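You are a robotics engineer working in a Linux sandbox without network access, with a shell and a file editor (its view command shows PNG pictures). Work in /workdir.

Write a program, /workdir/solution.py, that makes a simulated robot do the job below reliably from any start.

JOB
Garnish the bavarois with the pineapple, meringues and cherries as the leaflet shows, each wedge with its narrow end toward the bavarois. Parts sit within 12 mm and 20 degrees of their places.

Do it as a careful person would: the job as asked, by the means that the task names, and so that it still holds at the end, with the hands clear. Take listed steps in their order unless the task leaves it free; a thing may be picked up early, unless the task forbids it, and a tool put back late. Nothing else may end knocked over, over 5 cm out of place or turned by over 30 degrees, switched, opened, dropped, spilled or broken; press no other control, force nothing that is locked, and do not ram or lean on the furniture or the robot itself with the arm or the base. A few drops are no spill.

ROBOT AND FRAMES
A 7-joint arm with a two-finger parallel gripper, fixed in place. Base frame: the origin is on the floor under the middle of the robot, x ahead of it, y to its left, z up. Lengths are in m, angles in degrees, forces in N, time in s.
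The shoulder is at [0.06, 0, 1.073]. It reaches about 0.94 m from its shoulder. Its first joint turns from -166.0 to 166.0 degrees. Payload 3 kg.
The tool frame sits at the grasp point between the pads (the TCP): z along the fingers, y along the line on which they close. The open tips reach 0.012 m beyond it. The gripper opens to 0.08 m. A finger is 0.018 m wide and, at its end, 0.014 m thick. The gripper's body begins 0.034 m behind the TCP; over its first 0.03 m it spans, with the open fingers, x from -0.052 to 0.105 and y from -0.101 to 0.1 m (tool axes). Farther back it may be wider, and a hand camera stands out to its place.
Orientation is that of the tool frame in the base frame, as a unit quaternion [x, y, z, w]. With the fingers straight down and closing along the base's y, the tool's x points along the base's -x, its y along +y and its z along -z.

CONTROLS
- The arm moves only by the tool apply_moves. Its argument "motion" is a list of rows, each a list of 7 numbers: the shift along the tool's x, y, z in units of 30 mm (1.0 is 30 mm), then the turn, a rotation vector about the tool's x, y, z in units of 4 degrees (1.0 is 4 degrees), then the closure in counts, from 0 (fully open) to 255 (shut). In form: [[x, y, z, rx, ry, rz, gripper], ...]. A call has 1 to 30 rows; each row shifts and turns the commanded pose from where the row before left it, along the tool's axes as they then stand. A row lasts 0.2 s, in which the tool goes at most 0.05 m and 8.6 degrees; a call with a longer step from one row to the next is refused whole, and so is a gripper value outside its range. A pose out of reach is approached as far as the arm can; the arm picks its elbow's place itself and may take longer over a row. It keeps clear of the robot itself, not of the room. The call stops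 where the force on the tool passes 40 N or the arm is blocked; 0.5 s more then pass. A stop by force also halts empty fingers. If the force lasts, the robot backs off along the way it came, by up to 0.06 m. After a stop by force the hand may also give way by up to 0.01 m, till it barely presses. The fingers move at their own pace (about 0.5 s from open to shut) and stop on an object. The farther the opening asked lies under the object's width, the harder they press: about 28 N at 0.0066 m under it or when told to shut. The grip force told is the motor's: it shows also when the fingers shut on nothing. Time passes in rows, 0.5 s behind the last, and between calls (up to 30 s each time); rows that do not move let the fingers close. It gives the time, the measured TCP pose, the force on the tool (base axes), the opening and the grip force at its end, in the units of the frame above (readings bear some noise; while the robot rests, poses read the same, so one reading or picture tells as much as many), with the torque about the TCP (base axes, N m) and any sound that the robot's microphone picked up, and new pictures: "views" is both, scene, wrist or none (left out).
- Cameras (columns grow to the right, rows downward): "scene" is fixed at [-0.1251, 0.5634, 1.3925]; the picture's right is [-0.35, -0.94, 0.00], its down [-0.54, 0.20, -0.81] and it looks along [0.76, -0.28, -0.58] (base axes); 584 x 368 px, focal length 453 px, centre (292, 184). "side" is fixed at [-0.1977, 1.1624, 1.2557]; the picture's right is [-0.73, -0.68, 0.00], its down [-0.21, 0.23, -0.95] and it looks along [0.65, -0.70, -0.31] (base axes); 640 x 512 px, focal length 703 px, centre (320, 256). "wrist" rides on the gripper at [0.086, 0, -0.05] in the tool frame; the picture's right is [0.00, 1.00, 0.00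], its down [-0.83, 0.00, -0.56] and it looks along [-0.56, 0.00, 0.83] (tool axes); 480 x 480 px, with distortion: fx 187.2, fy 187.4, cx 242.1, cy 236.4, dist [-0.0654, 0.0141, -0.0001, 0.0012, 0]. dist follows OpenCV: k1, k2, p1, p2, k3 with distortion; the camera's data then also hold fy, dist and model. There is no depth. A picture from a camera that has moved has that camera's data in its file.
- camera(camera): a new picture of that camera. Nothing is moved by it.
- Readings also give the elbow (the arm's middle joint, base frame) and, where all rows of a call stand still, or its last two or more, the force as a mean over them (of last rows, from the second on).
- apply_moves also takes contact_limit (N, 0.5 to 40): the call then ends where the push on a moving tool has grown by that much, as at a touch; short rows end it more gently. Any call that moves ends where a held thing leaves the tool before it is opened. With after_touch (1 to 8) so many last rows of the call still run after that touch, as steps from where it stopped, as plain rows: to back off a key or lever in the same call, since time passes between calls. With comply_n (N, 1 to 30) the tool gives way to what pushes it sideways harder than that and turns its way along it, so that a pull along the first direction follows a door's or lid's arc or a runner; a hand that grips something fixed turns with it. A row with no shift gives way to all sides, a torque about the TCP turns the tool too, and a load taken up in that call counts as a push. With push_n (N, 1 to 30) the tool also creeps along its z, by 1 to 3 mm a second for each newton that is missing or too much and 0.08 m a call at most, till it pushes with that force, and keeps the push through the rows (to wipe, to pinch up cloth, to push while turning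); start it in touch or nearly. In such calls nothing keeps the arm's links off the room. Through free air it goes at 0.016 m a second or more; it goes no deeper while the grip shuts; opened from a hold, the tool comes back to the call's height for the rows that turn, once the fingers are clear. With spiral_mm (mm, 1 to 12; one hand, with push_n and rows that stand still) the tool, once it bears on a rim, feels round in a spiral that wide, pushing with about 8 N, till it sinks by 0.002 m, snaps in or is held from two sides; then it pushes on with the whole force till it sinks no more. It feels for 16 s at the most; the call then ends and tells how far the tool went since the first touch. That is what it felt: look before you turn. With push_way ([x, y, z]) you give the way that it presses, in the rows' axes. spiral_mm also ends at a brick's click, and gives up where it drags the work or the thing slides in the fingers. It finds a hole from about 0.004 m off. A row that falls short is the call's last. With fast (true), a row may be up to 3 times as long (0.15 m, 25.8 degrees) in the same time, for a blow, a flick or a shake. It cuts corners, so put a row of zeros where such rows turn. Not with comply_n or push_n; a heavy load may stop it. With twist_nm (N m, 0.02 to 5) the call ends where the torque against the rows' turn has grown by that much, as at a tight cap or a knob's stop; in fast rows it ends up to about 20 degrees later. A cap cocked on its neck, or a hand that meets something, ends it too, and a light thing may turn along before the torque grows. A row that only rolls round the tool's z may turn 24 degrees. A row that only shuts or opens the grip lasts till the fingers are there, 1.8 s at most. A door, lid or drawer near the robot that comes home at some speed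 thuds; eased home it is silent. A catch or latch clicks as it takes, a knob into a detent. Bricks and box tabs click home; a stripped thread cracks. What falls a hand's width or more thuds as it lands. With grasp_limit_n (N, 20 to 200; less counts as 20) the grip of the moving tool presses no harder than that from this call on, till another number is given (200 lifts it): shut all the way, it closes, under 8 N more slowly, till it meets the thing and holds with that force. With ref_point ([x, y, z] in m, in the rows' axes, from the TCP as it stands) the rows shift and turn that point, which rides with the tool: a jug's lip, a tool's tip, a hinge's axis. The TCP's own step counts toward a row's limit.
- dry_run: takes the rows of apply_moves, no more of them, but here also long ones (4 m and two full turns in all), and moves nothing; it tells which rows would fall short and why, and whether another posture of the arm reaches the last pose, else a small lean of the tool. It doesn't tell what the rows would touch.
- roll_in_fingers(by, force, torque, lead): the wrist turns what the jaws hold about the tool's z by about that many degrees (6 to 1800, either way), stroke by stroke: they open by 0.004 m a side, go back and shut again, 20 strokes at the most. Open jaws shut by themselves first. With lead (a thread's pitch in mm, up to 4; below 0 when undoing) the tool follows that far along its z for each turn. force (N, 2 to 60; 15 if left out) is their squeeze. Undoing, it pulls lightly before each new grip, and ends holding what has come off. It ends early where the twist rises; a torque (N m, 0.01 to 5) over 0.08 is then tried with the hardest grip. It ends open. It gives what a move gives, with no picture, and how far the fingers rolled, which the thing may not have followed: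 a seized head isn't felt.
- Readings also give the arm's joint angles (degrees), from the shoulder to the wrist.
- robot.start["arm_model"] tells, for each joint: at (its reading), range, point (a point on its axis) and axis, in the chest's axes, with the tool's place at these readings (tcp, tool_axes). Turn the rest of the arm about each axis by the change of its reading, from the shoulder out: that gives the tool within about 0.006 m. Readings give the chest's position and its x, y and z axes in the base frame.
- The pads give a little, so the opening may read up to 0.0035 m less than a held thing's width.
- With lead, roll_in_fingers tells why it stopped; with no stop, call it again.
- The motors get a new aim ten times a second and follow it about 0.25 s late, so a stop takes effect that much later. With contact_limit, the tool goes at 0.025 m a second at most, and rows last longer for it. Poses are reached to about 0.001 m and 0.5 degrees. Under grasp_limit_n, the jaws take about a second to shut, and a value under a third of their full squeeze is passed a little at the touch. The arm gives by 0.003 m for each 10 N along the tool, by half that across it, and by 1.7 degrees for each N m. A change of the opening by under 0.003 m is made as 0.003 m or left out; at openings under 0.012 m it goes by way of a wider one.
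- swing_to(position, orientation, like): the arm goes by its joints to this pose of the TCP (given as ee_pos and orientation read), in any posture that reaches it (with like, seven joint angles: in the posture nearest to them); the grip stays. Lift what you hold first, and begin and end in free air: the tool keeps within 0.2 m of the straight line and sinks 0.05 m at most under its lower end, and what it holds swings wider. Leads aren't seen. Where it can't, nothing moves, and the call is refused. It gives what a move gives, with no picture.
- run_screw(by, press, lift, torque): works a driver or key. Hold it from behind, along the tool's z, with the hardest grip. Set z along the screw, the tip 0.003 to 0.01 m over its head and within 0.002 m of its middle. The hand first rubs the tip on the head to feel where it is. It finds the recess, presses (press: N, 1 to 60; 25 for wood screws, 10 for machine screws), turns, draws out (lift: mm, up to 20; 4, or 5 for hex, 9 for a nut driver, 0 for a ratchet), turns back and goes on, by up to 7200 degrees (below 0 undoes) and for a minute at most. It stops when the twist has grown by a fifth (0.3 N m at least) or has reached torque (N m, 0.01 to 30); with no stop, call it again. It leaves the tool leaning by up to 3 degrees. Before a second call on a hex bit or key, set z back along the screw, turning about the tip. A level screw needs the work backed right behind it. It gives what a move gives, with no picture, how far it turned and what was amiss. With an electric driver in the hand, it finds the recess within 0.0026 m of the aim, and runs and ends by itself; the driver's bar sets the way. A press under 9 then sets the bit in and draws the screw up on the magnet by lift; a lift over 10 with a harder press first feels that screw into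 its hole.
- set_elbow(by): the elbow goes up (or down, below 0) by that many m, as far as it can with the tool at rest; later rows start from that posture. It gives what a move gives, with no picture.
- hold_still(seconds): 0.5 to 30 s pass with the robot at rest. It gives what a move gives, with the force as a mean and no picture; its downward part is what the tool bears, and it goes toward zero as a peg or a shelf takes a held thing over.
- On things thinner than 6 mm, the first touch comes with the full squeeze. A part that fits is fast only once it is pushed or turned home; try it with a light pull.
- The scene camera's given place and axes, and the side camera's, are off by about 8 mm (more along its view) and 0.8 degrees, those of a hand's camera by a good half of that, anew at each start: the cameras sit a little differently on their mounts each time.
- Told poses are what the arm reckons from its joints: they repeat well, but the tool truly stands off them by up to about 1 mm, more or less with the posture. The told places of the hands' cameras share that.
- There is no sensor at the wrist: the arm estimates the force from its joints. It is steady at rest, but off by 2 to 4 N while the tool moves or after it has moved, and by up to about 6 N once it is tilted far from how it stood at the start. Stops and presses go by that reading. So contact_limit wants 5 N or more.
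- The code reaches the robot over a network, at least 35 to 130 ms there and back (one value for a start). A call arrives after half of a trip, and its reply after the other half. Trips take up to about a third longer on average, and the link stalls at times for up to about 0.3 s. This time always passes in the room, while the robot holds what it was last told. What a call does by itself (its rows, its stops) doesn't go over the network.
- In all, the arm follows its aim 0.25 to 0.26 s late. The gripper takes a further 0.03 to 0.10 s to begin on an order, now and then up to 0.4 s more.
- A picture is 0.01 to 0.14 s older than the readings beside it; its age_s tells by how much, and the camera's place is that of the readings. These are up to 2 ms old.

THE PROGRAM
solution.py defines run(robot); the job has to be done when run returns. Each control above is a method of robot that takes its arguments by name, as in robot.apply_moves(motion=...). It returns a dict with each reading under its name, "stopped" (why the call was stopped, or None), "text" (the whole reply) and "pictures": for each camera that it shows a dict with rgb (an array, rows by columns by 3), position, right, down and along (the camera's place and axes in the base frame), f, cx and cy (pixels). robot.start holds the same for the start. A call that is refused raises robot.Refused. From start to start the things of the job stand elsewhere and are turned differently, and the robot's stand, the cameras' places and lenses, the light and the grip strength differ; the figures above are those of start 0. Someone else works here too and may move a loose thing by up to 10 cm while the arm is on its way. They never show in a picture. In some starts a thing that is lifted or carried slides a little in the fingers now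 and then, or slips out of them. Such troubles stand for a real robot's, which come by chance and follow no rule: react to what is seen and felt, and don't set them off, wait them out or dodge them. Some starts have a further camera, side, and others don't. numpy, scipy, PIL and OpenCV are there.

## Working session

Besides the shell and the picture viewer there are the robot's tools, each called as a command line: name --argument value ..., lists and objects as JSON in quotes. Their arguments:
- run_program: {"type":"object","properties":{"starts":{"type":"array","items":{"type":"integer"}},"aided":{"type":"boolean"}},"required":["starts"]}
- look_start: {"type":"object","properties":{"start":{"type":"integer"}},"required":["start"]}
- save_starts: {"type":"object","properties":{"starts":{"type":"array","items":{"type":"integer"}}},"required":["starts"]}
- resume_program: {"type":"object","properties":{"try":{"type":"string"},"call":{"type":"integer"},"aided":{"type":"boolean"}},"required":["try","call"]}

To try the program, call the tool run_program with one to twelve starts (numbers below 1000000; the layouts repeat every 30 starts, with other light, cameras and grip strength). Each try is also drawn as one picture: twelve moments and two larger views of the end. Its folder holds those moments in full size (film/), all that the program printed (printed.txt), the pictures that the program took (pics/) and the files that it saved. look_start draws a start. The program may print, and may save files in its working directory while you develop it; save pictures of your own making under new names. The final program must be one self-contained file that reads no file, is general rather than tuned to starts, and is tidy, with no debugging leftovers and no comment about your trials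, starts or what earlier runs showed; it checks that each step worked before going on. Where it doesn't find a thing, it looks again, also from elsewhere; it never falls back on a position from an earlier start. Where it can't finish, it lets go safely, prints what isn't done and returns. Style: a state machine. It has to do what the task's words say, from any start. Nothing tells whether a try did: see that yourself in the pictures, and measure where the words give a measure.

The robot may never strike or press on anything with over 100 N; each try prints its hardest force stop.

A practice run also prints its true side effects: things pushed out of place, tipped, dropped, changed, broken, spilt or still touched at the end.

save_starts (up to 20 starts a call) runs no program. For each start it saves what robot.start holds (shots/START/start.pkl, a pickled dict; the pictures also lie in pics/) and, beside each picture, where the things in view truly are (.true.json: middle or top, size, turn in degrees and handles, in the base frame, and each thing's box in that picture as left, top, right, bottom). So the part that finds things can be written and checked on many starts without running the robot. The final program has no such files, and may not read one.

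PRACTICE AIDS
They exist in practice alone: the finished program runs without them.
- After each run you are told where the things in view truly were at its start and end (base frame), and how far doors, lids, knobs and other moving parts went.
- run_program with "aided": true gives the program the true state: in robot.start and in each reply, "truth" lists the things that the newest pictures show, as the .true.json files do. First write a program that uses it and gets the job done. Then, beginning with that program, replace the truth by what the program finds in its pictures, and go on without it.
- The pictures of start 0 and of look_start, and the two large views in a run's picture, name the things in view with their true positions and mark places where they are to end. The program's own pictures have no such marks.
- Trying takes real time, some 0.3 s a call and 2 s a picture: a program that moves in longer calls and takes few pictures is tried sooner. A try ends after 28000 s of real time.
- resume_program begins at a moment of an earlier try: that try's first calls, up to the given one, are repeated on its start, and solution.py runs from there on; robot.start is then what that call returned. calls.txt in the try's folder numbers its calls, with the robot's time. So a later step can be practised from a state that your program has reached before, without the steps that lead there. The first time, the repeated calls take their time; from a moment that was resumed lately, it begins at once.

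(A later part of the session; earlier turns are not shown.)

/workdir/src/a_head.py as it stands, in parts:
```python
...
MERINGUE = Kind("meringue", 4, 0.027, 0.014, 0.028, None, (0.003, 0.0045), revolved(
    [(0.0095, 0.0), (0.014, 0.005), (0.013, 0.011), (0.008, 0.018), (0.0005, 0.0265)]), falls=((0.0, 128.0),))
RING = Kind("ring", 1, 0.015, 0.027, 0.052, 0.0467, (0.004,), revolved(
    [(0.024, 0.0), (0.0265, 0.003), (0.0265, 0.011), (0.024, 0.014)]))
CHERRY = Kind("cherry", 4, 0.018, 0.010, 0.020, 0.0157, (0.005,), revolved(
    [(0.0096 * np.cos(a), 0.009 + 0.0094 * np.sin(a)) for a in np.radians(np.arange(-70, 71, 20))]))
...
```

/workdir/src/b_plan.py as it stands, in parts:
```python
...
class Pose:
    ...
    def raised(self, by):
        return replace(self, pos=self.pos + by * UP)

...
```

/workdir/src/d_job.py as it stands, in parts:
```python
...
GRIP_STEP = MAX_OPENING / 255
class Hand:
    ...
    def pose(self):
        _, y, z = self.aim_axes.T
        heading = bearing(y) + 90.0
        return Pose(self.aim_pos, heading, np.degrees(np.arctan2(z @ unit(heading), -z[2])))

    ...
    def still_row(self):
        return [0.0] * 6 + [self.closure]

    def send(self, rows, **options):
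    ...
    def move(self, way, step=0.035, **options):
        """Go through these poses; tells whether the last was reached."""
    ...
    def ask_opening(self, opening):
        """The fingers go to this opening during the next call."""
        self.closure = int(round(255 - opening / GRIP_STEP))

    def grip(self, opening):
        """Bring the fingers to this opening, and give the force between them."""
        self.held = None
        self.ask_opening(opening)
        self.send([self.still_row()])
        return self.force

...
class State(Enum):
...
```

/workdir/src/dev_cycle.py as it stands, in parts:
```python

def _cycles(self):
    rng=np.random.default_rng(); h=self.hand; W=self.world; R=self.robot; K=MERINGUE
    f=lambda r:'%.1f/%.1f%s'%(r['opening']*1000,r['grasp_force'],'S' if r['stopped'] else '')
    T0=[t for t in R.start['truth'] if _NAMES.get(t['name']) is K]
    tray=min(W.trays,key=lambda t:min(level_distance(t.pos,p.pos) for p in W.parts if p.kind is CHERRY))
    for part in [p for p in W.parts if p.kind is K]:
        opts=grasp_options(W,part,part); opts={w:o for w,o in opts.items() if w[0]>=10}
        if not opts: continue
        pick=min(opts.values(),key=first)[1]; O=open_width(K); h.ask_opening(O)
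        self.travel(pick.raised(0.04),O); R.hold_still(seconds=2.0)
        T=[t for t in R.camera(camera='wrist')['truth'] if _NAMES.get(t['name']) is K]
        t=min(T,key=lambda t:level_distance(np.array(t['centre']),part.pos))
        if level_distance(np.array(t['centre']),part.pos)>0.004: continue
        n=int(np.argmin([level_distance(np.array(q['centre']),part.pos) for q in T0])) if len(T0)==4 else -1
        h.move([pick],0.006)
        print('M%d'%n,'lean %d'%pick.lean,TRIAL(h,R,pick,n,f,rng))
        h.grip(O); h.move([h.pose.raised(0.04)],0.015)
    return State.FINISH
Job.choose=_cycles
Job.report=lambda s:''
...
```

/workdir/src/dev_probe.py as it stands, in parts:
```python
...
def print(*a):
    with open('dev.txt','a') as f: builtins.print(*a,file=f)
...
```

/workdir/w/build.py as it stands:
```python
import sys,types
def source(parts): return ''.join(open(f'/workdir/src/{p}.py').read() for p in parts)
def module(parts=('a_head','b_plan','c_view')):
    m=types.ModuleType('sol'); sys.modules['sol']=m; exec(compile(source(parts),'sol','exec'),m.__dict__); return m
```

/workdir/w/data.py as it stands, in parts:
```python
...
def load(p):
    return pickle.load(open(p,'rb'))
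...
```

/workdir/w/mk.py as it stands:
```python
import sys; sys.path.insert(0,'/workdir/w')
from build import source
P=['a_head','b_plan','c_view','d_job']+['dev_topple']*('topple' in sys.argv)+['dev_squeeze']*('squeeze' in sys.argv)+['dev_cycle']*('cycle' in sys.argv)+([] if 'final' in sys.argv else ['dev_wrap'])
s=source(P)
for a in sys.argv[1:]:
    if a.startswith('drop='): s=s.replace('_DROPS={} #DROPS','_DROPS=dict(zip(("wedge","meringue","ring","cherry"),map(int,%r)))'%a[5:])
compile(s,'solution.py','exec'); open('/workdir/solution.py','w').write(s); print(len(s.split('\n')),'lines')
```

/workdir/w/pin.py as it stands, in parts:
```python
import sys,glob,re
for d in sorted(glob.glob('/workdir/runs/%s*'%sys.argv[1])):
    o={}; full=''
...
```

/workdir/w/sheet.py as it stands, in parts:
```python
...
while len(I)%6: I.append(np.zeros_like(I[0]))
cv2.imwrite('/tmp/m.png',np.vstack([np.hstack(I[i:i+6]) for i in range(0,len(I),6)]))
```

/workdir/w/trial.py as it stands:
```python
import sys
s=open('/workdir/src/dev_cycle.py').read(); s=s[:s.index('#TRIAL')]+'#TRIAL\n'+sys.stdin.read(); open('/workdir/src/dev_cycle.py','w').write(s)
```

```bash
cd /workdir && python3 w/trial.py <<'E'
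_CNT=[0]
def TRIAL(h,R,pick,n,f,rng):
    v=(_CNT[0]+int(abs(R.start['ee_pos'][0])*1e4))%4; _CNT[0]+=1
    name,op,ask,mv=[('pure25.4',0.042,0.0254,0),('pure24.5',0.042,0.0245,0),('move25.4',0.042,0.0254,1),('light',0.032,0.0268,0)][v]
    rows=[];odd=[]
    for k in range(80):
        h.grip(op); c0=h.reading['clock']; h.ask_opening(ask)
        if mv:
            s=h.still_row(); a=list(s); b=list(s); a[2]=-0.01; b[2]=0.01
            h.send([a,b,a,b])
        else: h.send([h.still_row()])
        r=h.reading; rows.append((r['clock']-c0,1000*r['opening'],r['grasp_force']))
        with open('raw.txt','a') as o: o.write('%s %d %d %.2f %.2f %.2f %s\n'%(name,n,k,*rows[-1],r['stopped']))
        if r['grasp_force']>13 or r['stopped'] or r['opening']<ask-0.0008:
            odd.append('k%d %.1fs %s'%(k,rows[-1][0],f(r))); break
    a=np.array(rows); q=lambda c:'%.1f..%.1f..%.1f'%tuple(np.percentile(a[:,c],[0,50,100]))
    return '%s N%d t %s o %s f %s %s'%(name,len(a),q(0),q(1),q(2),odd)
E
python3 w/mk.py cycle
```

```text
1558 lines
```

run_program --starts '[3026,22,5,27,29,51605]' --aided true

```text
start 3026: the program ran to its end; ended at 768 s after 690 calls; force stops 0; side effects: none; picture: runs/049_start3026/film.png
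truly, at the start (base frame, m): pineapple ring middle [0.002, 0.584, 0.751], turned -17.0 degrees; pineapple wedge middle [0.002, 0.428, 0.752], turned 3.0 degrees; meringue middle [0.654, 0.603, 0.757], turned 10.0 degrees; cocktail cherry middle [0.674, 0.486, 0.753], turned 10.0 degrees; pineapple wedge middle [-0.085, 0.454, 0.752], turned 83.0 degrees; meringue middle [0.565, 0.588, 0.757], turned 10.0 degrees; cocktail cherry middle [0.585, 0.471, 0.753], turned 10.0 degrees; pineapple wedge middle [0.023, 0.497, 0.752], turned -172.0 degrees; meringue middle [0.664, 0.542, 0.757], turned 10.0 degrees; cocktail cherry middle [0.683, 0.434, 0.753], turned 10.0 degrees; pineapple wedge middle [-0.064, 0.523, 0.752], turned -77.0 degrees; meringue middle [0.576, 0.527, 0.757], turned 10.0 degrees; cocktail cherry middle [0.594, 0.419, 0.753], turned 10.0 degrees
truly, at the end (base frame, m): pineapple ring middle [0.002, 0.584, 0.751], turned -17.0 degrees; pineapple wedge middle [0.002, 0.428, 0.752], turned 3.0 degrees; meringue middle [0.653, 0.603, 0.757], turned 16.0 degrees; cocktail cherry middle [0.674, 0.486, 0.753], turned 10.0 degrees; pineapple wedge middle [-0.085, 0.454, 0.752], turned 83.0 degrees; meringue middle [0.565, 0.588, 0.757], turned 10.0 degrees; cocktail cherry middle [0.585, 0.471, 0.753], turned 10.0 degrees; pineapple wedge middle [0.023, 0.497, 0.752], turned -172.0 degrees; meringue middle [0.665, 0.542, 0.757], turned 8.0 degrees; cocktail cherry middle [0.683, 0.434, 0.753], turned 10.0 degrees; pineapple wedge middle [-0.064, 0.523, 0.752], turned -77.0 degrees; meringue middle [0.576, 0.528, 0.757], turned 10.0 degrees; cocktail cherry middle [0.594, 0.419, 0.753], turned 10.0 degrees; bavarois middle [0.315, 0.518, 0.779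], turned 0.0 degrees; baking tray middle [0.624, 0.512, 0.746], turned 10.0 degrees; baking tray middle [-0.02, 0.513, 0.746], turned -17.0 degrees
M0 lean 30 pure25.4 N80 t 0.8..1.0..5.6 o 25.6..25.8..26.9 f 0.0..0.1..3.5 []
M2 lean 15 pure24.5 N80 t 0.8..1.0..1.2 o 26.2..26.6..26.6 f 3.9..4.6..5.4 []
M3 lean 12 move25.4 N80 t 1.4..1.6..1.9 o 26.9..27.0..27.2 f 2.7..4.1..5.3 []
M1 lean 12 light N80 t 0.8..1.0..1.4 o 27.4..27.4..27.4 f 1.7..2.3..3.0 []

start 22: the program ran to its end; ended at 765 s after 680 calls; force stops 0; side effects: garnish meringue1 broken; picture: runs/049_start22/film.png
truly, at the start (base frame, m): pineapple ring middle [0.011, 0.645, 0.751], turned 5.0 degrees; pineapple wedge middle [0.069, 0.499, 0.752], turned 25.0 degrees; meringue middle [0.608, 0.64, 0.757], turned 0.0 degrees; cocktail cherry middle [0.608, 0.521, 0.753], turned 0.0 degrees; pineapple wedge middle [-0.02, 0.491, 0.752], turned 105.0 degrees; meringue middle [0.518, 0.641, 0.757], turned 0.0 degrees; cocktail cherry middle [0.518, 0.522, 0.753], turned 0.0 degrees; pineapple wedge middle [0.063, 0.571, 0.752], turned -150.0 degrees; meringue middle [0.608, 0.578, 0.757], turned 0.0 degrees; cocktail cherry middle [0.607, 0.468, 0.753], turned 0.0 degrees; pineapple wedge middle [-0.027, 0.563, 0.752], turned -55.0 degrees; meringue middle [0.518, 0.579, 0.757], turned 0.0 degrees; cocktail cherry middle [0.517, 0.469, 0.753], turned 0.0 degrees; bavarois middle [0.315, 0.568, 0.779], turned 0.0 degrees; baking tray middle [0.563, 0.556, 0.746], turned 0.0 degrees
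truly, at the end (base frame, m): pineapple ring middle [0.011, 0.645, 0.751], turned 5.0 degrees; pineapple wedge middle [0.069, 0.499, 0.752], turned 25.0 degrees; meringue middle [0.609, 0.64, 0.757], turned 2.0 degrees; cocktail cherry middle [0.608, 0.521, 0.753], turned 0.0 degrees; pineapple wedge middle [-0.02, 0.491, 0.752], turned 105.0 degrees; meringue middle [0.519, 0.64, 0.757], turned -8.0 degrees; cocktail cherry middle [0.518, 0.522, 0.753], turned 0.0 degrees; pineapple wedge middle [0.063, 0.571, 0.752], turned -150.0 degrees; meringue middle [0.608, 0.577, 0.757], turned 2.0 degrees; cocktail cherry middle [0.607, 0.468, 0.753], turned 0.0 degrees; pineapple wedge middle [-0.027, 0.563, 0.752], turned -55.0 degrees; meringue middle [0.518, 0.579, 0.757], turned 0.0 degrees; cocktail cherry middle [0.517, 0.469, 0.753], turned 0.0 degrees; bavarois middle [0.315, 0.568, 0.779], turned 0.0 degrees; baking tray middle [0.563, 0.556, 0.746], turned 0.0 degrees; leaflet middle [0.159, 0.837, 0.873], turned -5.0 degrees
truly, parts that move: white pizza box right back ear turns from 90 (shut) to 0 (open) degrees: 0 at the start, 0 to 0 on the way, 0 at the end
M0 lean 30 pure24.5 N80 t 0.8..1.0..1.0 o 26.2..26.2..26.6 f 4.5..5.1..7.4 []
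M2 lean 12 move25.4 N80 t 1.4..1.6..1.8 o 26.2..26.2..26.2 f 1.9..2.5..3.1 []
M3 lean 12 light N80 t 0.8..1.0..1.2 o 27.5..27.5..27.5 f 1.4..2.5..3.5 []
M1 lean 12 pure25.4 N76 t 0.8..1.0..1.8 o 25.9..26.6..26.9 f 2.2..3.8..24.1 ['k75 1.5s 25.9/24.1']

start 5: the program ran to its end; ended at 305 s after 240 calls; force stops 0; side effects: garnish meringue2 broken; garnish meringue3 broken; picture: runs/049_start5/film.png
truly, at the start (base frame, m): pineapple ring middle [0.034, 0.576, 0.751], turned 6.0 degrees; pineapple wedge middle [0.096, 0.432, 0.752], turned 26.0 degrees; meringue middle [0.611, 0.621, 0.757], turned 2.0 degrees; cocktail cherry middle [0.615, 0.502, 0.753], turned 2.0 degrees; pineapple wedge middle [0.006, 0.422, 0.752], turned 106.0 degrees; meringue middle [0.521, 0.617, 0.757], turned 2.0 degrees; cocktail cherry middle [0.525, 0.499, 0.753], turned 2.0 degrees; pineapple wedge middle [0.088, 0.503, 0.752], turned -149.0 degrees; meringue middle [0.613, 0.559, 0.757], turned 2.0 degrees; cocktail cherry middle [0.617, 0.449, 0.753], turned 2.0 degrees; pineapple wedge middle [-0.002, 0.493, 0.752], turned -54.0 degrees; meringue middle [0.523, 0.555, 0.757], turned 2.0 degrees; cocktail cherry middle [0.527, 0.446, 0.753], turned 2.0 degrees; bavarois middle [0.315, 0.518, 0.779], turned 0.0 degrees; baking tray middle [0.043, 0.501, 0.746], turned 6.0 degrees
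truly, at the end (base frame, m): pineapple ring middle [0.034, 0.576, 0.751], turned 6.0 degrees; pineapple wedge middle [0.096, 0.432, 0.752], turned 26.0 degrees; meringue middle [0.61, 0.622, 0.757], turned 3.0 degrees; cocktail cherry middle [0.615, 0.502, 0.753], turned 2.0 degrees; pineapple wedge middle [0.006, 0.422, 0.752], turned 106.0 degrees; meringue middle [0.52, 0.617, 0.757], turned -2.0 degrees; cocktail cherry middle [0.525, 0.499, 0.753], turned 2.0 degrees; pineapple wedge middle [0.088, 0.503, 0.752], turned -149.0 degrees; meringue middle [0.612, 0.562, 0.757], turned 19.0 degrees; cocktail cherry middle [0.617, 0.449, 0.753], turned 2.0 degrees; pineapple wedge middle [-0.002, 0.493, 0.752], turned -54.0 degrees; meringue middle [0.523, 0.555, 0.757], turned 2.0 degrees; cocktail cherry middle [0.527, 0.446, 0.753], turned 2.0 degrees; bavarois middle [0.315, 0.518, 0.779], turned 0.0 degrees; baking tray middle [0.569, 0.534, 0.746], turned 2.0 degrees; baking tray middle [0.043, 0.501, 0.746], turned 6.0 degrees
truly, parts that move: white pizza box right back ear turns from 90 (shut) to 0 (open) degrees: 0 at the start, 0 to 0 on the way, 0 at the end
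M3 lean 12 pure24.5 N14 t 0.8..1.2..1.5 o 19.6..25.5..25.9 f 7.8..8.8..18.1 ['k13 1.5s 19.6/18.1S']
M2 lean 12 move25.4 N1 t 1.2..1.2..1.2 o 19.9..19.9..19.9 f 17.0..17.0..17.0 ['k0 1.2s 19.9/17.0S']
M0 lean 30 light N2 t 0.8..3.2..5.6 o 25.9..26.4..26.9 f 1.1..4.0..7.0 ['k1 0.8s 25.9/7.0']
M1 lean 12 pure25.4 N80 t 0.8..1.2..1.4 o 26.2..26.6..26.9 f 6.6..8.7..9.6 []

start 27: the program ran to its end; ended at 155 s after 109 calls; force stops 0; side effects: garnish meringue0 broken; garnish meringue1 broken; garnish meringue3 broken; picture: runs/049_start27/film.png
truly, at the start (base frame, m): pineapple ring middle [0.005, 0.638, 0.751], turned 15.0 degrees; pineapple wedge middle [0.088, 0.505, 0.752], turned 35.0 degrees; meringue middle [0.621, 0.642, 0.757], turned 1.0 degrees; cocktail cherry middle [0.623, 0.523, 0.753], turned 1.0 degrees; pineapple wedge middle [0.001, 0.482, 0.752], turned 115.0 degrees; meringue middle [0.531, 0.64, 0.757], turned 1.0 degrees; cocktail cherry middle [0.533, 0.521, 0.753], turned 1.0 degrees; pineapple wedge middle [0.069, 0.574, 0.752], turned -140.0 degrees; meringue middle [0.622, 0.58, 0.757], turned 1.0 degrees; cocktail cherry middle [0.623, 0.47, 0.753], turned 1.0 degrees; pineapple wedge middle [-0.018, 0.551, 0.752], turned -45.0 degrees; meringue middle [0.532, 0.578, 0.757], turned 1.0 degrees; cocktail cherry middle [0.533, 0.468, 0.753], turned 1.0 degrees; baking tray middle [0.025, 0.566, 0.746], turned 15.0 degrees; bavarois middle [0.315, 0.568, 0.779], turned 0.0 degrees
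truly, at the end (base frame, m): pineapple ring middle [0.005, 0.638, 0.751], turned 15.0 degrees; pineapple wedge middle [0.088, 0.505, 0.752], turned 35.0 degrees; meringue middle [0.622, 0.641, 0.757], turned 17.0 degrees; cocktail cherry middle [0.623, 0.523, 0.753], turned 1.0 degrees; pineapple wedge middle [0.001, 0.482, 0.752], turned 115.0 degrees; meringue middle [0.531, 0.64, 0.757], turned 1.0 degrees; cocktail cherry middle [0.533, 0.521, 0.753], turned 1.0 degrees; pineapple wedge middle [0.069, 0.574, 0.752], turned -140.0 degrees; meringue middle [0.579, 0.534, 0.757], turned -1.0 degrees; cocktail cherry middle [0.623, 0.47, 0.753], turned 1.0 degrees; pineapple wedge middle [-0.018, 0.551, 0.752], turned -45.0 degrees; meringue middle [0.53, 0.579, 0.757], turned 1.0 degrees; cocktail cherry middle [0.533, 0.468, 0.753], turned 1.0 degrees; bavarois middle [0.315, 0.568, 0.779], turned 0.0 degrees; leaflet middle [0.21, 0.837, 0.873], turned 2.0 degrees; baking tray middle [0.577, 0.556, 0.746], turned 1.0 degrees
M0 lean 30 pure25.4 N10 t 0.9..1.0..1.1 o 24.5..26.2..26.2 f 2.3..4.6..5.1 ['k9 1.1s 24.5/2.3S']
M3 lean 12 pure24.5 N19 t 0.8..1.0..1.7 o 25.3..25.4..33.9 f 0.1..9.2..10.2 ['k18 1.7s 33.9/0.1S']
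M1 lean 12 move25.4 N4 t 1.5..1.5..1.8 o 25.8..26.2..26.6 f 0.1..7.5..9.7 ['k3 1.5s 25.8/0.1S']

start 29: the program ran to its end; ended at 252 s after 218 calls; force stops 0; side effects: garnish meringue0 broken; garnish meringue1 broken; picture: runs/049_start29/film.png
truly, at the start (base frame, m): pineapple ring middle [0.417, 0.478, 0.751], turned -35.0 degrees; pineapple wedge middle [0.366, 0.329, 0.752], turned -15.0 degrees; meringue middle [0.887, 0.057, 0.757], turned -40.0 degrees; cocktail cherry middle [0.811, -0.034, 0.753], turned -40.0 degrees; pineapple wedge middle [0.293, 0.382, 0.752], turned 65.0 degrees; meringue middle [0.818, 0.115, 0.757], turned -40.0 degrees; cocktail cherry middle [0.742, 0.024, 0.753], turned -40.0 degrees; pineapple wedge middle [0.408, 0.388, 0.752], turned 170.0 degrees; meringue middle [0.848, 0.01, 0.757], turned -40.0 degrees; cocktail cherry middle [0.777, -0.075, 0.753], turned -40.0 degrees; pineapple wedge middle [0.335, 0.44, 0.752], turned -95.0 degrees; meringue middle [0.778, 0.067, 0.757], turned -40.0 degrees; cocktail cherry middle [0.708, -0.017, 0.753], turned -40.0 degrees; baking tray middle [0.373, 0.417, 0.746], turned -35.0 degrees
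truly, at the end (base frame, m): pineapple ring middle [0.417, 0.478, 0.751], turned -35.0 degrees; pineapple wedge middle [0.366, 0.329, 0.752], turned -15.0 degrees; meringue middle [0.887, 0.058, 0.757], turned -39.0 degrees; cocktail cherry middle [0.811, -0.034, 0.753], turned -40.0 degrees; pineapple wedge middle [0.293, 0.382, 0.752], turned 65.0 degrees; meringue middle [0.816, 0.115, 0.757], turned -38.0 degrees; cocktail cherry middle [0.742, 0.024, 0.753], turned -40.0 degrees; pineapple wedge middle [0.408, 0.388, 0.752], turned 170.0 degrees; meringue middle [0.848, 0.011, 0.757], turned -43.0 degrees; cocktail cherry middle [0.777, -0.075, 0.753], turned -40.0 degrees; pineapple wedge middle [0.335, 0.44, 0.752], turned -95.0 degrees; meringue middle [0.789, -0.007, 0.757], turned -42.0 degrees; cocktail cherry middle [0.708, -0.017, 0.753], turned -40.0 degrees; bavarois middle [0.589, 0.214, 0.779], turned -45.0 degrees; baking tray middle [0.798, 0.021, 0.746], turned -40.0 degrees; baking tray middle [0.373, 0.417, 0.746], turned -35.0 degrees
M0 lean 30 move25.4 N3 t 1.3..1.5..1.5 o 25.2..26.4..26.6 f 1.0..4.8..5.5 ['k2 1.3s 25.2/1.0S']
M2 lean 12 light N80 t 0.7..0.9..5.6 o 26.8..27.1..27.1 f 0.0..0.1..2.4 []
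M1 lean 12 pure25.4 N4 t 0.8..0.9..1.3 o 23.8..26.4..26.8 f 4.7..5.8..7.1 ['k3 1.3s 23.8/4.9S']

start 51605: the program ran to its end; ended at 333 s after 291 calls; force stops 0; side effects: garnish meringue0 broken; garnish meringue1 broken; garnish meringue3 broken; picture: runs/049_start51605/film.png
truly, at the start (base frame, m): pineapple ring middle [0.034, 0.576, 0.751], turned 6.0 degrees; pineapple wedge middle [0.096, 0.432, 0.752], turned 26.0 degrees; meringue middle [0.611, 0.621, 0.757], turned 2.0 degrees; cocktail cherry middle [0.615, 0.502, 0.753], turned 2.0 degrees; pineapple wedge middle [0.006, 0.422, 0.752], turned 106.0 degrees; meringue middle [0.521, 0.617, 0.757], turned 2.0 degrees; cocktail cherry middle [0.525, 0.499, 0.753], turned 2.0 degrees; pineapple wedge middle [0.088, 0.503, 0.752], turned -149.0 degrees; meringue middle [0.613, 0.559, 0.757], turned 2.0 degrees; cocktail cherry middle [0.617, 0.449, 0.753], turned 2.0 degrees; pineapple wedge middle [-0.002, 0.493, 0.752], turned -54.0 degrees; meringue middle [0.523, 0.555, 0.757], turned 2.0 degrees; cocktail cherry middle [0.527, 0.446, 0.753], turned 2.0 degrees; bavarois middle [0.315, 0.518, 0.779], turned 0.0 degrees
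truly, at the end (base frame, m): pineapple ring middle [0.034, 0.576, 0.751], turned 6.0 degrees; pineapple wedge middle [0.096, 0.432, 0.752], turned 26.0 degrees; meringue middle [0.611, 0.622, 0.757], turned 7.0 degrees; cocktail cherry middle [0.615, 0.502, 0.753], turned 2.0 degrees; pineapple wedge middle [0.006, 0.422, 0.752], turned 106.0 degrees; meringue middle [0.52, 0.618, 0.757], turned 2.0 degrees; cocktail cherry middle [0.525, 0.499, 0.753], turned 2.0 degrees; pineapple wedge middle [0.088, 0.503, 0.752], turned -149.0 degrees; meringue middle [0.613, 0.559, 0.757], turned 2.0 degrees; cocktail cherry middle [0.617, 0.449, 0.753], turned 2.0 degrees; pineapple wedge middle [-0.002, 0.493, 0.752], turned -54.0 degrees; meringue middle [0.523, 0.555, 0.757], turned 4.0 degrees; cocktail cherry middle [0.527, 0.446, 0.753], turned 2.0 degrees; bavarois middle [0.315, 0.518, 0.779], turned 0.0 degrees; baking tray middle [0.569, 0.534, 0.746], turned 2.0 degrees; baking tray middle [0.043, 0.501, 0.746], turned 6.0 degrees
M2 lean 12 pure25.4 N80 t 0.8..1.0..1.4 o 25.9..25.9..25.9 f 3.8..4.4..5.1 []
M3 lean 12 pure24.5 N38 t 0.8..1.0..1.4 o 24.1..25.5..25.9 f 2.8..9.7..10.8 ['k37 1.3s 24.1/2.8S']
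M0 lean 30 move25.4 N1 t 1.2..1.2..1.2 o 20.0..20.0..20.0 f 18.1..18.1..18.1 ['k0 1.2s 20.0/18.1S']
M1 lean 12 light N1 t 1.1..1.1..1.1 o 21.1..21.1..21.1 f 18.7..18.7..18.7 ['k0 1.1s 21.1/18.7S']
```

```bash
cd /workdir; python3 - <<'E'
import glob,collections
for d in sorted(glob.glob('runs/049*')):
    S=collections.OrderedDict()
    for l in open(d+'/raw.txt'):
        p=l.split(None,6); S.setdefault((p[0],p[1]),[]).append((float(p[3]),float(p[4]),float(p[5]),p[6].strip()))
    for k,v in S.items():
        if len(v)<80 or '3026' in d and k[1]=='0' or k==('light','2'):
            print(d[9:],k,len(v),' '.join('%.1f|%.1f/%.1f'%x[:3] for x in v[-14:]),v[-1][3][:70])
E
```

```text
start22 ('pure25.4', '1') 76 1.0|26.6/2.7 1.5|26.6/3.0 1.0|26.6/2.3 1.5|26.2/4.7 1.0|26.6/3.1 1.0|26.6/3.0 1.5|26.6/3.1 0.9|26.6/3.0 1.0|26.6/2.6 1.0|26.6/2.5 0.9|26.6/2.2 1.0|26.6/2.7 0.9|26.6/2.9 1.5|25.9/24.1 None
start27 ('pure25.4', '0') 10 1.0|26.2/4.8 0.9|26.2/4.7 0.9|26.2/4.6 1.0|26.2/5.1 1.0|26.2/4.2 0.9|26.2/4.8 0.9|26.2/4.0 1.0|26.2/4.5 1.0|26.2/4.6 1.1|24.5/2.3 stopped in row 1: the held thing left the tool; the commanded pose is 
start27 ('pure24.5', '3') 19 1.0|25.3/9.6 1.0|25.3/10.1 0.9|25.8/6.0 1.1|25.3/9.3 1.0|25.6/6.0 1.2|25.3/9.0 0.9|25.6/6.3 1.2|25.3/9.8 1.2|25.6/6.2 0.8|25.3/9.2 0.9|25.6/5.7 1.1|25.3/9.2 1.0|25.6/6.0 1.7|33.9/0.1 stopped in row 1: the held thing left the tool; the commanded pose is 
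start27 ('move25.4', '1') 4 1.5|26.6/5.9 1.8|26.2/9.7 1.6|26.2/9.1 1.5|25.8/0.1 stopped in row 4: the held thing left the tool; the commanded pose is 
start29 ('move25.4', '0') 3 1.5|26.4/5.5 1.5|26.6/4.8 1.3|25.2/1.0 stopped in row 3: the held thing left the tool; the commanded pose is 
start29 ('light', '2') 80 0.9|27.1/0.0 0.8|27.1/0.0 0.9|27.1/0.1 0.9|27.1/0.0 0.8|27.1/0.0 0.9|27.1/0.1 1.0|27.1/0.1 0.8|27.1/0.0 0.9|27.1/0.0 1.0|27.1/0.0 0.8|27.1/0.1 0.9|27.1/0.1 0.8|27.1/0.0 1.0|27.1/0.0 None
start29 ('pure25.4', '1') 4 0.8|26.8/6.6 0.9|26.2/7.1 1.0|26.6/4.7 1.3|23.8/4.9 stopped in row 1: the held thing left the tool; the commanded pose is 
start3026 ('pure25.4', '0') 80 1.0|25.8/0.0 1.0|25.8/0.0 1.0|25.8/0.0 1.1|25.8/0.1 1.0|25.8/0.0 1.0|25.8/0.0 1.0|25.8/0.0 1.0|25.8/0.1 1.0|25.8/0.0 1.0|25.8/0.0 1.0|25.8/0.1 1.0|25.8/0.2 1.0|25.8/0.0 1.0|25.8/0.1 None
start5 ('pure24.5', '3') 14 1.0|25.9/9.6 1.2|25.9/9.0 0.8|25.5/9.7 0.8|25.5/9.6 1.2|25.5/8.6 1.2|25.5/8.7 1.2|25.5/8.8 0.8|25.5/8.6 1.2|25.5/8.6 1.2|25.5/8.8 1.2|25.5/8.0 1.2|25.5/8.9 1.0|25.5/7.8 1.5|19.6/18.1 stopped in row 1: the held thing left the tool; the commanded pose is 
start5 ('move25.4', '2') 1 1.2|19.9/17.0 stopped in row 2: the held thing left the tool; the commanded pose is 
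start5 ('light', '0') 2 5.6|26.9/1.1 0.8|25.9/7.0 None
start51605 ('pure24.5', '3') 38 0.9|25.2/9.6 1.0|25.2/10.3 0.9|25.2/10.3 0.8|25.5/9.5 1.0|25.2/10.1 1.0|25.2/9.7 1.0|25.2/9.7 1.0|25.5/6.4 1.2|25.2/9.5 1.0|25.5/5.8 1.2|25.2/10.3 1.0|25.2/9.9 1.0|25.5/6.1 1.3|24.1/2.8 stopped in row 1: the held thing left the tool; the commanded pose is 
start51605 ('move25.4', '0') 1 1.2|20.0/18.1 stopped in row 3: the held thing left the tool; the commanded pose is 
start51605 ('light', '1') 1 1.1|21.1/18.7 stopped in row 1: the held thing left the tool; the commanded pose is 
```

```bash
cd /workdir && python3 - <<'E'
import glob,pickle
for d in sorted(glob.glob('runs/049*')):
    L=[r for t,r in pickle.load(open(d+'/log.pkl','rb'))]
    for i,r in enumerate(L):
        if i>5 and (r.get('stopped') or r['grasp_force']>13) and not L[i-1].get('stopped'):
            print(d[9:],' '.join('%.2f|%.1f/%.1f%s'%(L[j]['clock']-L[j-1]['clock'],1000*L[j]['opening'],L[j]['grasp_force'],'S'*bool(L[j].get('stopped'))) for j in range(i-3,i+3)),r.get('sound'),r['ft_force'])
L=[r for t,r in pickle.load(open('runs/049_start5/log.pkl','rb'))]
print([r['text'] for r in L if r.get('stopped')][0])
E
```

```text
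start22 1.00|41.6/0.1 0.90|26.6/2.9 1.00|41.6/0.0 1.50|25.9/24.1 1.00|42.2/0.1 1.40|42.2/0.1 None [1.1, -0.7, 0.5]
start27 0.90|42.2/0.0 1.00|26.2/4.6 1.00|42.2/0.1 1.10|24.5/2.3S 0.90|41.9/0.0 1.40|41.9/0.1 None [-0.4, 1.5, -1.6]
start27 0.80|42.2/0.0 1.00|25.6/6.0 0.90|41.6/0.1 1.70|33.9/0.1S 0.90|42.1/0.0 1.40|42.1/0.2 None [2.3, 0.7, -1.0]
start27 0.90|42.2/0.0 1.60|26.2/9.1 0.90|42.2/0.1 1.50|25.8/0.1S 0.90|41.8/0.1 1.40|41.8/0.0 None [0.3, 0.9, -0.3]
start29 1.00|42.4/0.1 1.50|26.6/4.8 1.00|41.5/0.1 1.30|25.2/1.0S 0.70|42.3/0.1 1.40|42.3/0.1 None [-0.3, -0.5, -0.4]
start29 1.00|42.1/0.0 1.00|26.6/4.7 0.90|42.4/0.1 1.30|23.8/4.9S 0.90|42.1/0.1 1.40|42.1/0.1 None [-2.1, 0.7, -2.1]
start5 1.00|41.6/0.2 1.00|25.5/7.8 1.00|41.6/0.1 1.50|19.6/18.1S 0.80|41.6/0.1 1.40|41.6/0.1 None [-0.7, -0.8, 0.0]
start5 0.00|41.6/0.0 2.30|41.6/0.0 0.80|41.6/0.1 1.20|19.9/17.0S 0.80|41.6/0.1 1.40|41.6/0.0 None [-0.4, 1.3, 2.6]
start51605 1.20|42.2/0.1 1.00|25.5/6.1 1.20|41.8/0.0 1.30|24.1/2.8S 0.80|42.5/0.0 1.40|42.5/0.1 None [-0.2, 0.2, 1.0]
start51605 0.00|42.5/0.1 2.30|42.5/0.0 0.80|42.5/0.1 1.20|20.0/18.1S 0.80|41.8/0.0 1.40|41.8/0.2 None [2.1, 0.0, 1.2]
start51605 0.00|41.8/0.0 2.30|41.8/0.1 1.00|31.8/0.0 1.10|21.1/18.7S 0.80|42.5/0.1 1.30|42.5/0.0 None [1.4, 0.7, 0.1]
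clock: 83.2
ee_pos: [0.5238, 0.5561, 0.7605]
orientation: [-0.703, 0.704, -0.075, -0.075]
ft_force: [-0.7, -0.8, 0.0]
mean force: [-0.58, -0.91, 0.09]
torque: [0.13, -0.09, 0.1]
opening: 0.0196
grasp_force: 18.1
joint angles: [60.9, 62.9, -13.9, 66.0, 5.9, 61.8, -39.8]
elbow: [0.232, 0.2682, 1.1459]
joints allow a turn about the tool's z of: [170.0, -180.0]
chest position: [-0.0, 0.0, 1.0729]
chest axes: [[1.0, 0.0, 0.0], [0.0, 1.0, 0.0], [0.0, 0.0, 1.0]]
stopped in row 1: the held thing left the tool; the commanded pose is now the measured one
```

```bash
cd /workdir && python3 - <<'E'
s=open('src/dev_cycle.py').read()
s=s.replace("def _cycles(self):\n    rng=np.random.default_rng(); h=self.hand; W=self.world; R=self.robot; K=MERINGUE","def _cycles(self):\n    for K in KINDS: _cycle(self,K)\n    return State.FINISH\ndef _cycle(self,K):\n    rng=np.random.default_rng(); h=self.hand; W=self.world; R=self.robot; h.K=K")
s=s.replace("h.move([h.pose.raised(0.04)],0.015)\n    return State.FINISH","h.move([h.pose.raised(0.04)],0.015)")
s=s.replace("if w[0]>=10}","if w[0]>=10 or K is not MERINGUE}")
s=s.replace("Job.choose=_cycles","Job.choose=_cycles; KINDS=[MERINGUE]")
open('src/dev_cycle.py','w').write(s)
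E
python3 w/trial.py <<'E'
KINDS=[CHERRY,RING]
def TRIAL(h,R,pick,n,f,rng):
    K=h.K; w=K.width; bad=0; N=100 if K is CHERRY else 300
    for k in range(N):
        ask=w+rng.uniform(-0.0045,0.0); op=min(ask+rng.choice([0.0032,0.005,0.009,0.016]),0.08); mode=rng.choice(['pure','move','limit'])
        h.ask_opening(max(op,w+0.001)); h.send([h.still_row()],grasp_limit_n=20 if mode=='limit' else 200); o0=h.opening
        c0=h.reading['clock']; h.ask_opening(ask); ask=(255-h.closure)*GRIP_STEP
        if mode=='move':
            s=h.still_row(); a=list(s); b=list(s); a[2]=-0.01; b[2]=0.01
            h.send([a,b])
        else: h.send([h.still_row()])
        r=h.reading; bad+=r['grasp_force']>16
        with open('raw.txt','a') as o: o.write('%s %d %s %.2f %.2f %.2f %.2f %.2f %d\n'%(K.name,n,mode,1000*o0,1000*ask,r['clock']-c0,1000*r['opening'],r['grasp_force'],bool(r['stopped'])))
    h.ask_opening(w+0.012); h.send([h.still_row()],grasp_limit_n=200)
    return '%s %d'%(K.name,bad)
E
python3 w/mk.py cycle
```

```text
1558 lines
```

run_program --starts '[5,27,22]' --aided true

```text
start 5: the program ran to its end; ended at 1631 s after 1456 calls; force stops 0; side effects: garnish ring broken; garnish cherry0 broken; garnish cherry1 broken; garnish cherry2 broken; garnish cherry3 broken; picture: runs/050_start5/film.png
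truly, at the start (base frame, m): pineapple ring middle [0.034, 0.576, 0.751], turned 6.0 degrees; pineapple wedge middle [0.096, 0.432, 0.752], turned 26.0 degrees; meringue middle [0.611, 0.621, 0.757], turned 2.0 degrees; cocktail cherry middle [0.615, 0.502, 0.753], turned 2.0 degrees; pineapple wedge middle [0.006, 0.422, 0.752], turned 106.0 degrees; meringue middle [0.521, 0.617, 0.757], turned 2.0 degrees; cocktail cherry middle [0.525, 0.499, 0.753], turned 2.0 degrees; pineapple wedge middle [0.088, 0.503, 0.752], turned -149.0 degrees; meringue middle [0.613, 0.559, 0.757], turned 2.0 degrees; cocktail cherry middle [0.617, 0.449, 0.753], turned 2.0 degrees; pineapple wedge middle [-0.002, 0.493, 0.752], turned -54.0 degrees; meringue middle [0.523, 0.555, 0.757], turned 2.0 degrees; cocktail cherry middle [0.527, 0.446, 0.753], turned 2.0 degrees; bavarois middle [0.315, 0.518, 0.779], turned 0.0 degrees; baking tray middle [0.043, 0.501, 0.746], turned 6.0 degrees
truly, at the end (base frame, m): pineapple ring middle [0.035, 0.576, 0.751], turned 4.0 degrees; pineapple wedge middle [0.096, 0.432, 0.752], turned 26.0 degrees; meringue middle [0.611, 0.621, 0.757], turned 2.0 degrees; cocktail cherry middle [0.616, 0.502, 0.753], turned 3.0 degrees; pineapple wedge middle [0.006, 0.422, 0.752], turned 106.0 degrees; meringue middle [0.521, 0.617, 0.757], turned 2.0 degrees; cocktail cherry middle [0.526, 0.498, 0.753], turned 2.0 degrees; pineapple wedge middle [0.088, 0.503, 0.752], turned -149.0 degrees; meringue middle [0.613, 0.559, 0.757], turned 2.0 degrees; cocktail cherry middle [0.617, 0.449, 0.753], turned 2.0 degrees; pineapple wedge middle [-0.002, 0.493, 0.752], turned -54.0 degrees; meringue middle [0.523, 0.555, 0.757], turned 2.0 degrees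; cocktail cherry middle [0.528, 0.445, 0.753], turned 3.0 degrees; bavarois middle [0.315, 0.518, 0.779], turned 0.0 degrees; baking tray middle [0.569, 0.534, 0.746], turned 2.0 degrees; baking tray middle [0.043, 0.501, 0.746], turned 6.0 degrees
truly, parts that move: white pizza box right back ear turns from 90 (shut) to 0 (open) degrees: 0 at the start, 0 to 0 on the way, 0 at the end
M0 lean 0 cherry 3
M1 lean 0 cherry 0
M2 lean 0 cherry 0
M3 lean 0 cherry 0
M-1 lean 0 ring 1

start 27: the program ran to its end; ended at 1506 s after 1456 calls; force stops 0; side effects: garnish ring broken; garnish cherry0 broken; garnish cherry1 broken; garnish cherry2 broken; garnish cherry3 broken; picture: runs/050_start27/film.png
truly, at the start (base frame, m): pineapple ring middle [0.005, 0.638, 0.751], turned 15.0 degrees; pineapple wedge middle [0.088, 0.505, 0.752], turned 35.0 degrees; meringue middle [0.621, 0.642, 0.757], turned 1.0 degrees; cocktail cherry middle [0.623, 0.523, 0.753], turned 1.0 degrees; pineapple wedge middle [0.001, 0.482, 0.752], turned 115.0 degrees; meringue middle [0.531, 0.64, 0.757], turned 1.0 degrees; cocktail cherry middle [0.533, 0.521, 0.753], turned 1.0 degrees; pineapple wedge middle [0.069, 0.574, 0.752], turned -140.0 degrees; meringue middle [0.622, 0.58, 0.757], turned 1.0 degrees; cocktail cherry middle [0.623, 0.47, 0.753], turned 1.0 degrees; pineapple wedge middle [-0.018, 0.551, 0.752], turned -45.0 degrees; meringue middle [0.532, 0.578, 0.757], turned 1.0 degrees; cocktail cherry middle [0.533, 0.468, 0.753], turned 1.0 degrees; baking tray middle [0.025, 0.566, 0.746], turned 15.0 degrees; bavarois middle [0.315, 0.568, 0.779], turned 0.0 degrees
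truly, at the end (base frame, m): pineapple ring middle [0.005, 0.638, 0.751], turned 13.0 degrees; pineapple wedge middle [0.088, 0.505, 0.752], turned 35.0 degrees; meringue middle [0.621, 0.642, 0.757], turned 1.0 degrees; cocktail cherry middle [0.624, 0.522, 0.753], turned 1.0 degrees; pineapple wedge middle [0.001, 0.482, 0.752], turned 115.0 degrees; meringue middle [0.531, 0.64, 0.757], turned 1.0 degrees; cocktail cherry middle [0.533, 0.521, 0.753], turned 0.0 degrees; pineapple wedge middle [0.069, 0.574, 0.752], turned -140.0 degrees; meringue middle [0.622, 0.58, 0.757], turned 1.0 degrees; cocktail cherry middle [0.625, 0.469, 0.753], turned 1.0 degrees; pineapple wedge middle [-0.018, 0.551, 0.752], turned -45.0 degrees; meringue middle [0.532, 0.578, 0.757], turned 1.0 degrees; cocktail cherry middle [0.534, 0.468, 0.753], turned 1.0 degrees; bavarois middle [0.315, 0.568, 0.779], turned 0.0 degrees; leaflet middle [0.21, 0.837, 0.873], turned 2.0 degrees; baking tray middle [0.577, 0.556, 0.746], turned 1.0 degrees
M1 lean 0 cherry 0
M2 lean 0 cherry 0
M0 lean 0 cherry 1
M3 lean 0 cherry 0
M-1 lean 0 ring 0

start 22: the program ran to its end; ended at 1620 s after 1457 calls; force stops 0; side effects: garnish cherry0 broken; garnish cherry1 broken; garnish cherry2 broken; garnish cherry3 broken; picture: runs/050_start22/film.png
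truly, at the start (base frame, m): pineapple ring middle [0.011, 0.645, 0.751], turned 5.0 degrees; pineapple wedge middle [0.069, 0.499, 0.752], turned 25.0 degrees; meringue middle [0.608, 0.64, 0.757], turned 0.0 degrees; cocktail cherry middle [0.608, 0.521, 0.753], turned 0.0 degrees; pineapple wedge middle [-0.02, 0.491, 0.752], turned 105.0 degrees; meringue middle [0.518, 0.641, 0.757], turned 0.0 degrees; cocktail cherry middle [0.518, 0.522, 0.753], turned 0.0 degrees; pineapple wedge middle [0.063, 0.571, 0.752], turned -150.0 degrees; meringue middle [0.608, 0.578, 0.757], turned 0.0 degrees; cocktail cherry middle [0.607, 0.468, 0.753], turned 0.0 degrees; pineapple wedge middle [-0.027, 0.563, 0.752], turned -55.0 degrees; meringue middle [0.518, 0.579, 0.757], turned 0.0 degrees; cocktail cherry middle [0.517, 0.469, 0.753], turned 0.0 degrees; bavarois middle [0.315, 0.568, 0.779], turned 0.0 degrees; baking tray middle [0.563, 0.556, 0.746], turned 0.0 degrees
truly, at the end (base frame, m): pineapple ring middle [0.013, 0.645, 0.751], turned 5.0 degrees; pineapple wedge middle [0.069, 0.499, 0.752], turned 25.0 degrees; meringue middle [0.608, 0.64, 0.757], turned 0.0 degrees; cocktail cherry middle [0.609, 0.52, 0.753], turned 0.0 degrees; pineapple wedge middle [-0.02, 0.491, 0.752], turned 105.0 degrees; meringue middle [0.518, 0.641, 0.757], turned 0.0 degrees; cocktail cherry middle [0.518, 0.521, 0.753], turned -3.0 degrees; pineapple wedge middle [0.063, 0.571, 0.752], turned -150.0 degrees; meringue middle [0.608, 0.578, 0.757], turned 0.0 degrees; cocktail cherry middle [0.609, 0.468, 0.753], turned 0.0 degrees; pineapple wedge middle [-0.027, 0.563, 0.752], turned -55.0 degrees; meringue middle [0.518, 0.579, 0.757], turned 0.0 degrees; cocktail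 cherry middle [0.518, 0.469, 0.753], turned 0.0 degrees; bavarois middle [0.315, 0.568, 0.779], turned 0.0 degrees; baking tray middle [0.563, 0.556, 0.746], turned 0.0 degrees; leaflet middle [0.159, 0.837, 0.873], turned -5.0 degrees
truly, parts that move: white pizza box right back ear turns from 90 (shut) to 0 (open) degrees: 0 at the start, 0 to 0 on the way, 0 at the end
M1 lean 0 cherry 1
M0 lean 0 cherry 6
M2 lean 0 cherry 7
M3 lean 0 cherry 1
M-1 lean 0 ring 27
```

```bash
cd /workdir; cat > w/raw.py <<'E'
import sys,glob,numpy as np
import matplotlib; matplotlib.use('Agg'); import matplotlib.pyplot as plt
D=sorted(glob.glob('/workdir/runs/%s*'%sys.argv[1])); fig,ax=plt.subplots(len(D),4,figsize=(20,4.2*len(D)),squeeze=False)
for i,d in enumerate(D):
    R=[l.split() for l in open(d+'/raw.txt')]
    for j,k in enumerate(('cherry','ring')):
        for m,c in (('pure','b'),('move','r'),('limit','g')):
            a=np.array([[float(x) for x in r[3:]] for r in R if r[0]==k and r[2]==m])
            if not len(a): continue
            ax[i,2*j].scatter(a[:,1],a[:,4],c=c,s=8+40*a[:,5]); ax[i,2*j+1].scatter(a[:,3],a[:,4],c=c,s=8+40*a[:,5])
        ax[i,2*j].set_title(d[18:]+' %s force/ask'%k); ax[i,2*j+1].set_title('force/opening')
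plt.tight_layout(); plt.savefig('/tmp/m.png',dpi=75)
E
python3 w/raw.py 050
```

```text
Traceback (most recent call last):
  File "/workdir/w/raw.py", line 2, in <module>
    import matplotlib; matplotlib.use('Agg'); import matplotlib.pyplot as plt
    ^^^^^^^^^^^^^^^^^
ModuleNotFoundError: No module named 'matplotlib'
```

View /tmp/m.png

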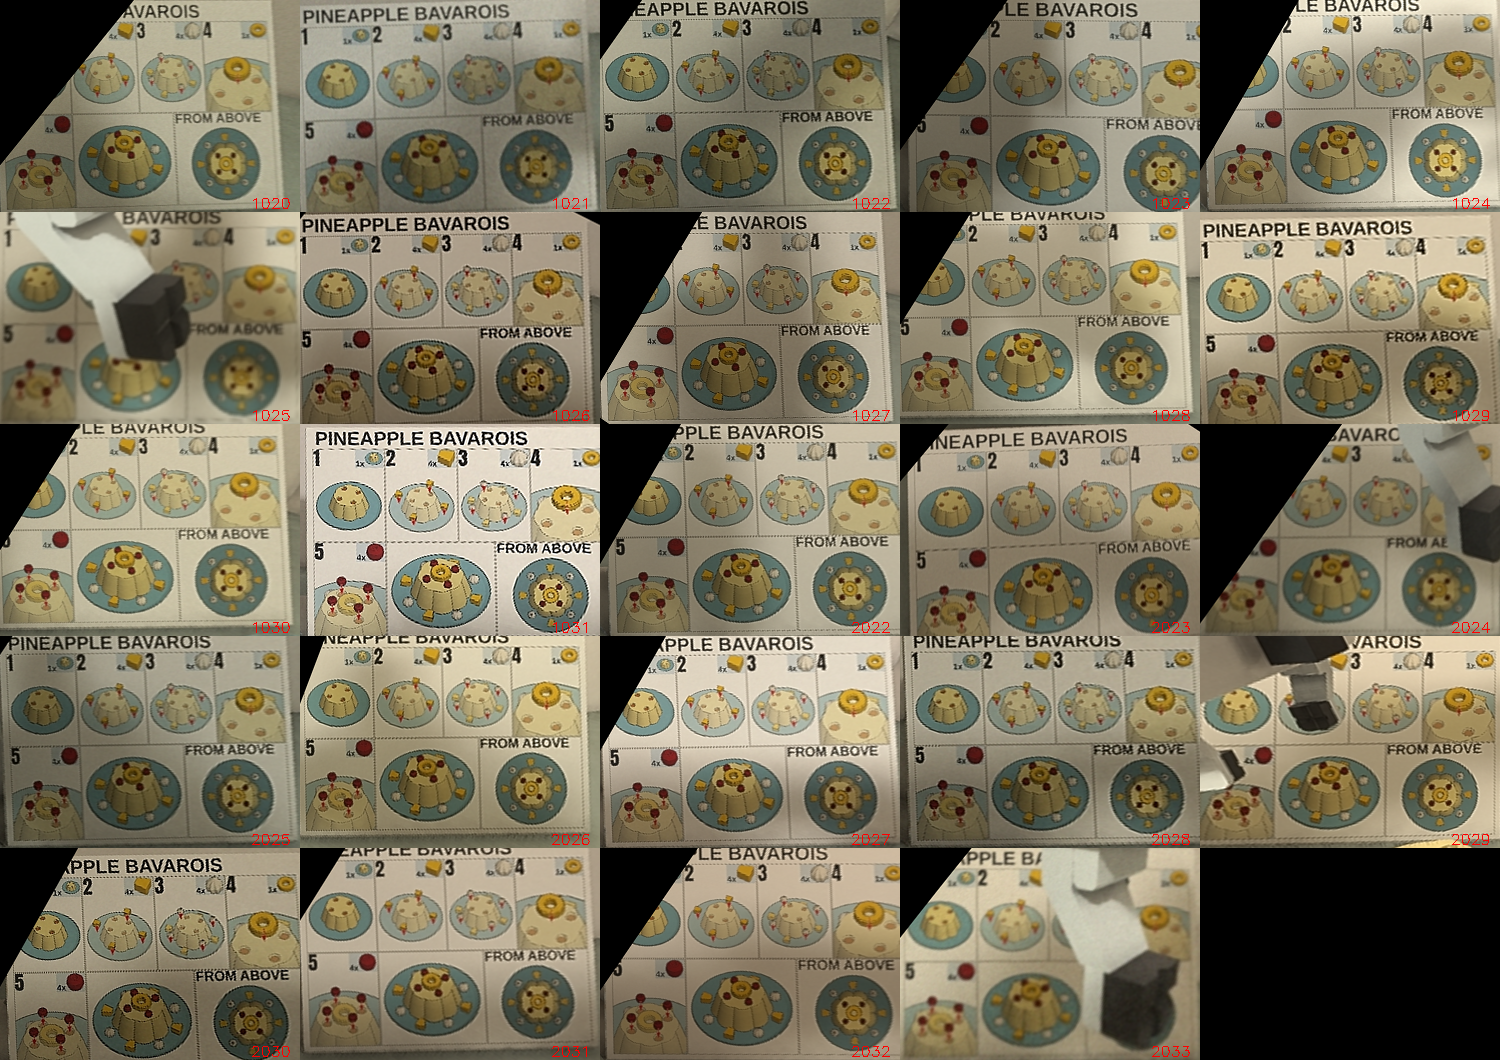

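```bash
cd /workdir && cat > w/plot.py <<'E'
import numpy as np,cv2
def panel(series,title,W=480,H=330,xr=None,yr=None):
    im=np.full((H,W,3),255,np.uint8); X=np.concatenate([s[0] for s in series]); Y=np.concatenate([s[1] for s in series])
    x0,x1=xr or (X.min()-.2,X.max()+.2); y0,y1=yr or (Y.min()-.5,Y.max()+.5)
    px=lambda x:int(30+(x-x0)/(x1-x0)*(W-35)); py=lambda y:int(H-18-(y-y0)/(y1-y0)*(H-36))
    for v in np.arange(np.ceil(x0),x1,1 if x1-x0<14 else 2): cv2.line(im,(px(v),18),(px(v),H-18),(225,)*3); cv2.putText(im,'%d'%v,(px(v)-8,H-4),0,.4,(0,0,0))
    for v in np.arange(np.ceil(y0),y1,1 if y1-y0<12 else 5): cv2.line(im,(30,py(v)),(W,py(v)),(225,)*3); cv2.putText(im,'%d'%v,(2,py(v)+4),0,.4,(0,0,0))
    for x,y,c,big in series:
        for a,b,g in zip(x,y,big): cv2.circle(im,(px(a)+np.random.randint(-3,4),py(b)),5 if g else 2,c,1 if g else -1)
    cv2.putText(im,title,(35,13),0,.45,(0,0,0)); return im
E
cat > w/raw.py <<'E'
import sys,glob,numpy as np,cv2
sys.path.insert(0,'/workdir/w'); from plot import *
rows=[]
for d in sorted(glob.glob('/workdir/runs/%s*'%sys.argv[1])):
    R=[l.split() for l in open(d+'/raw.txt')]; row=[]
    for k in ('cherry','ring'):
        A=[(np.array([[float(x) for x in r[3:]] for r in R if r[0]==k and r[2]==m]),c) for m,c in (('pure',(255,0,0)),('move',(0,0,255)),('limit',(0,160,0)))]
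        row+=[panel([(a[:,1],a[:,4],c,a[:,5]) for a,c in A],d[18:]+' %s force/ask'%k,W=420,yr=(0,40)),panel([(a[:,3],a[:,4],c,a[:,5]) for a,c in A],'force/opening',W=420,yr=(0,40))]
    rows.append(np.hstack(row))
cv2.imwrite('/tmp/m.png',np.vstack(rows))
E
python3 w/raw.py 050
```

```text
(no output)
```

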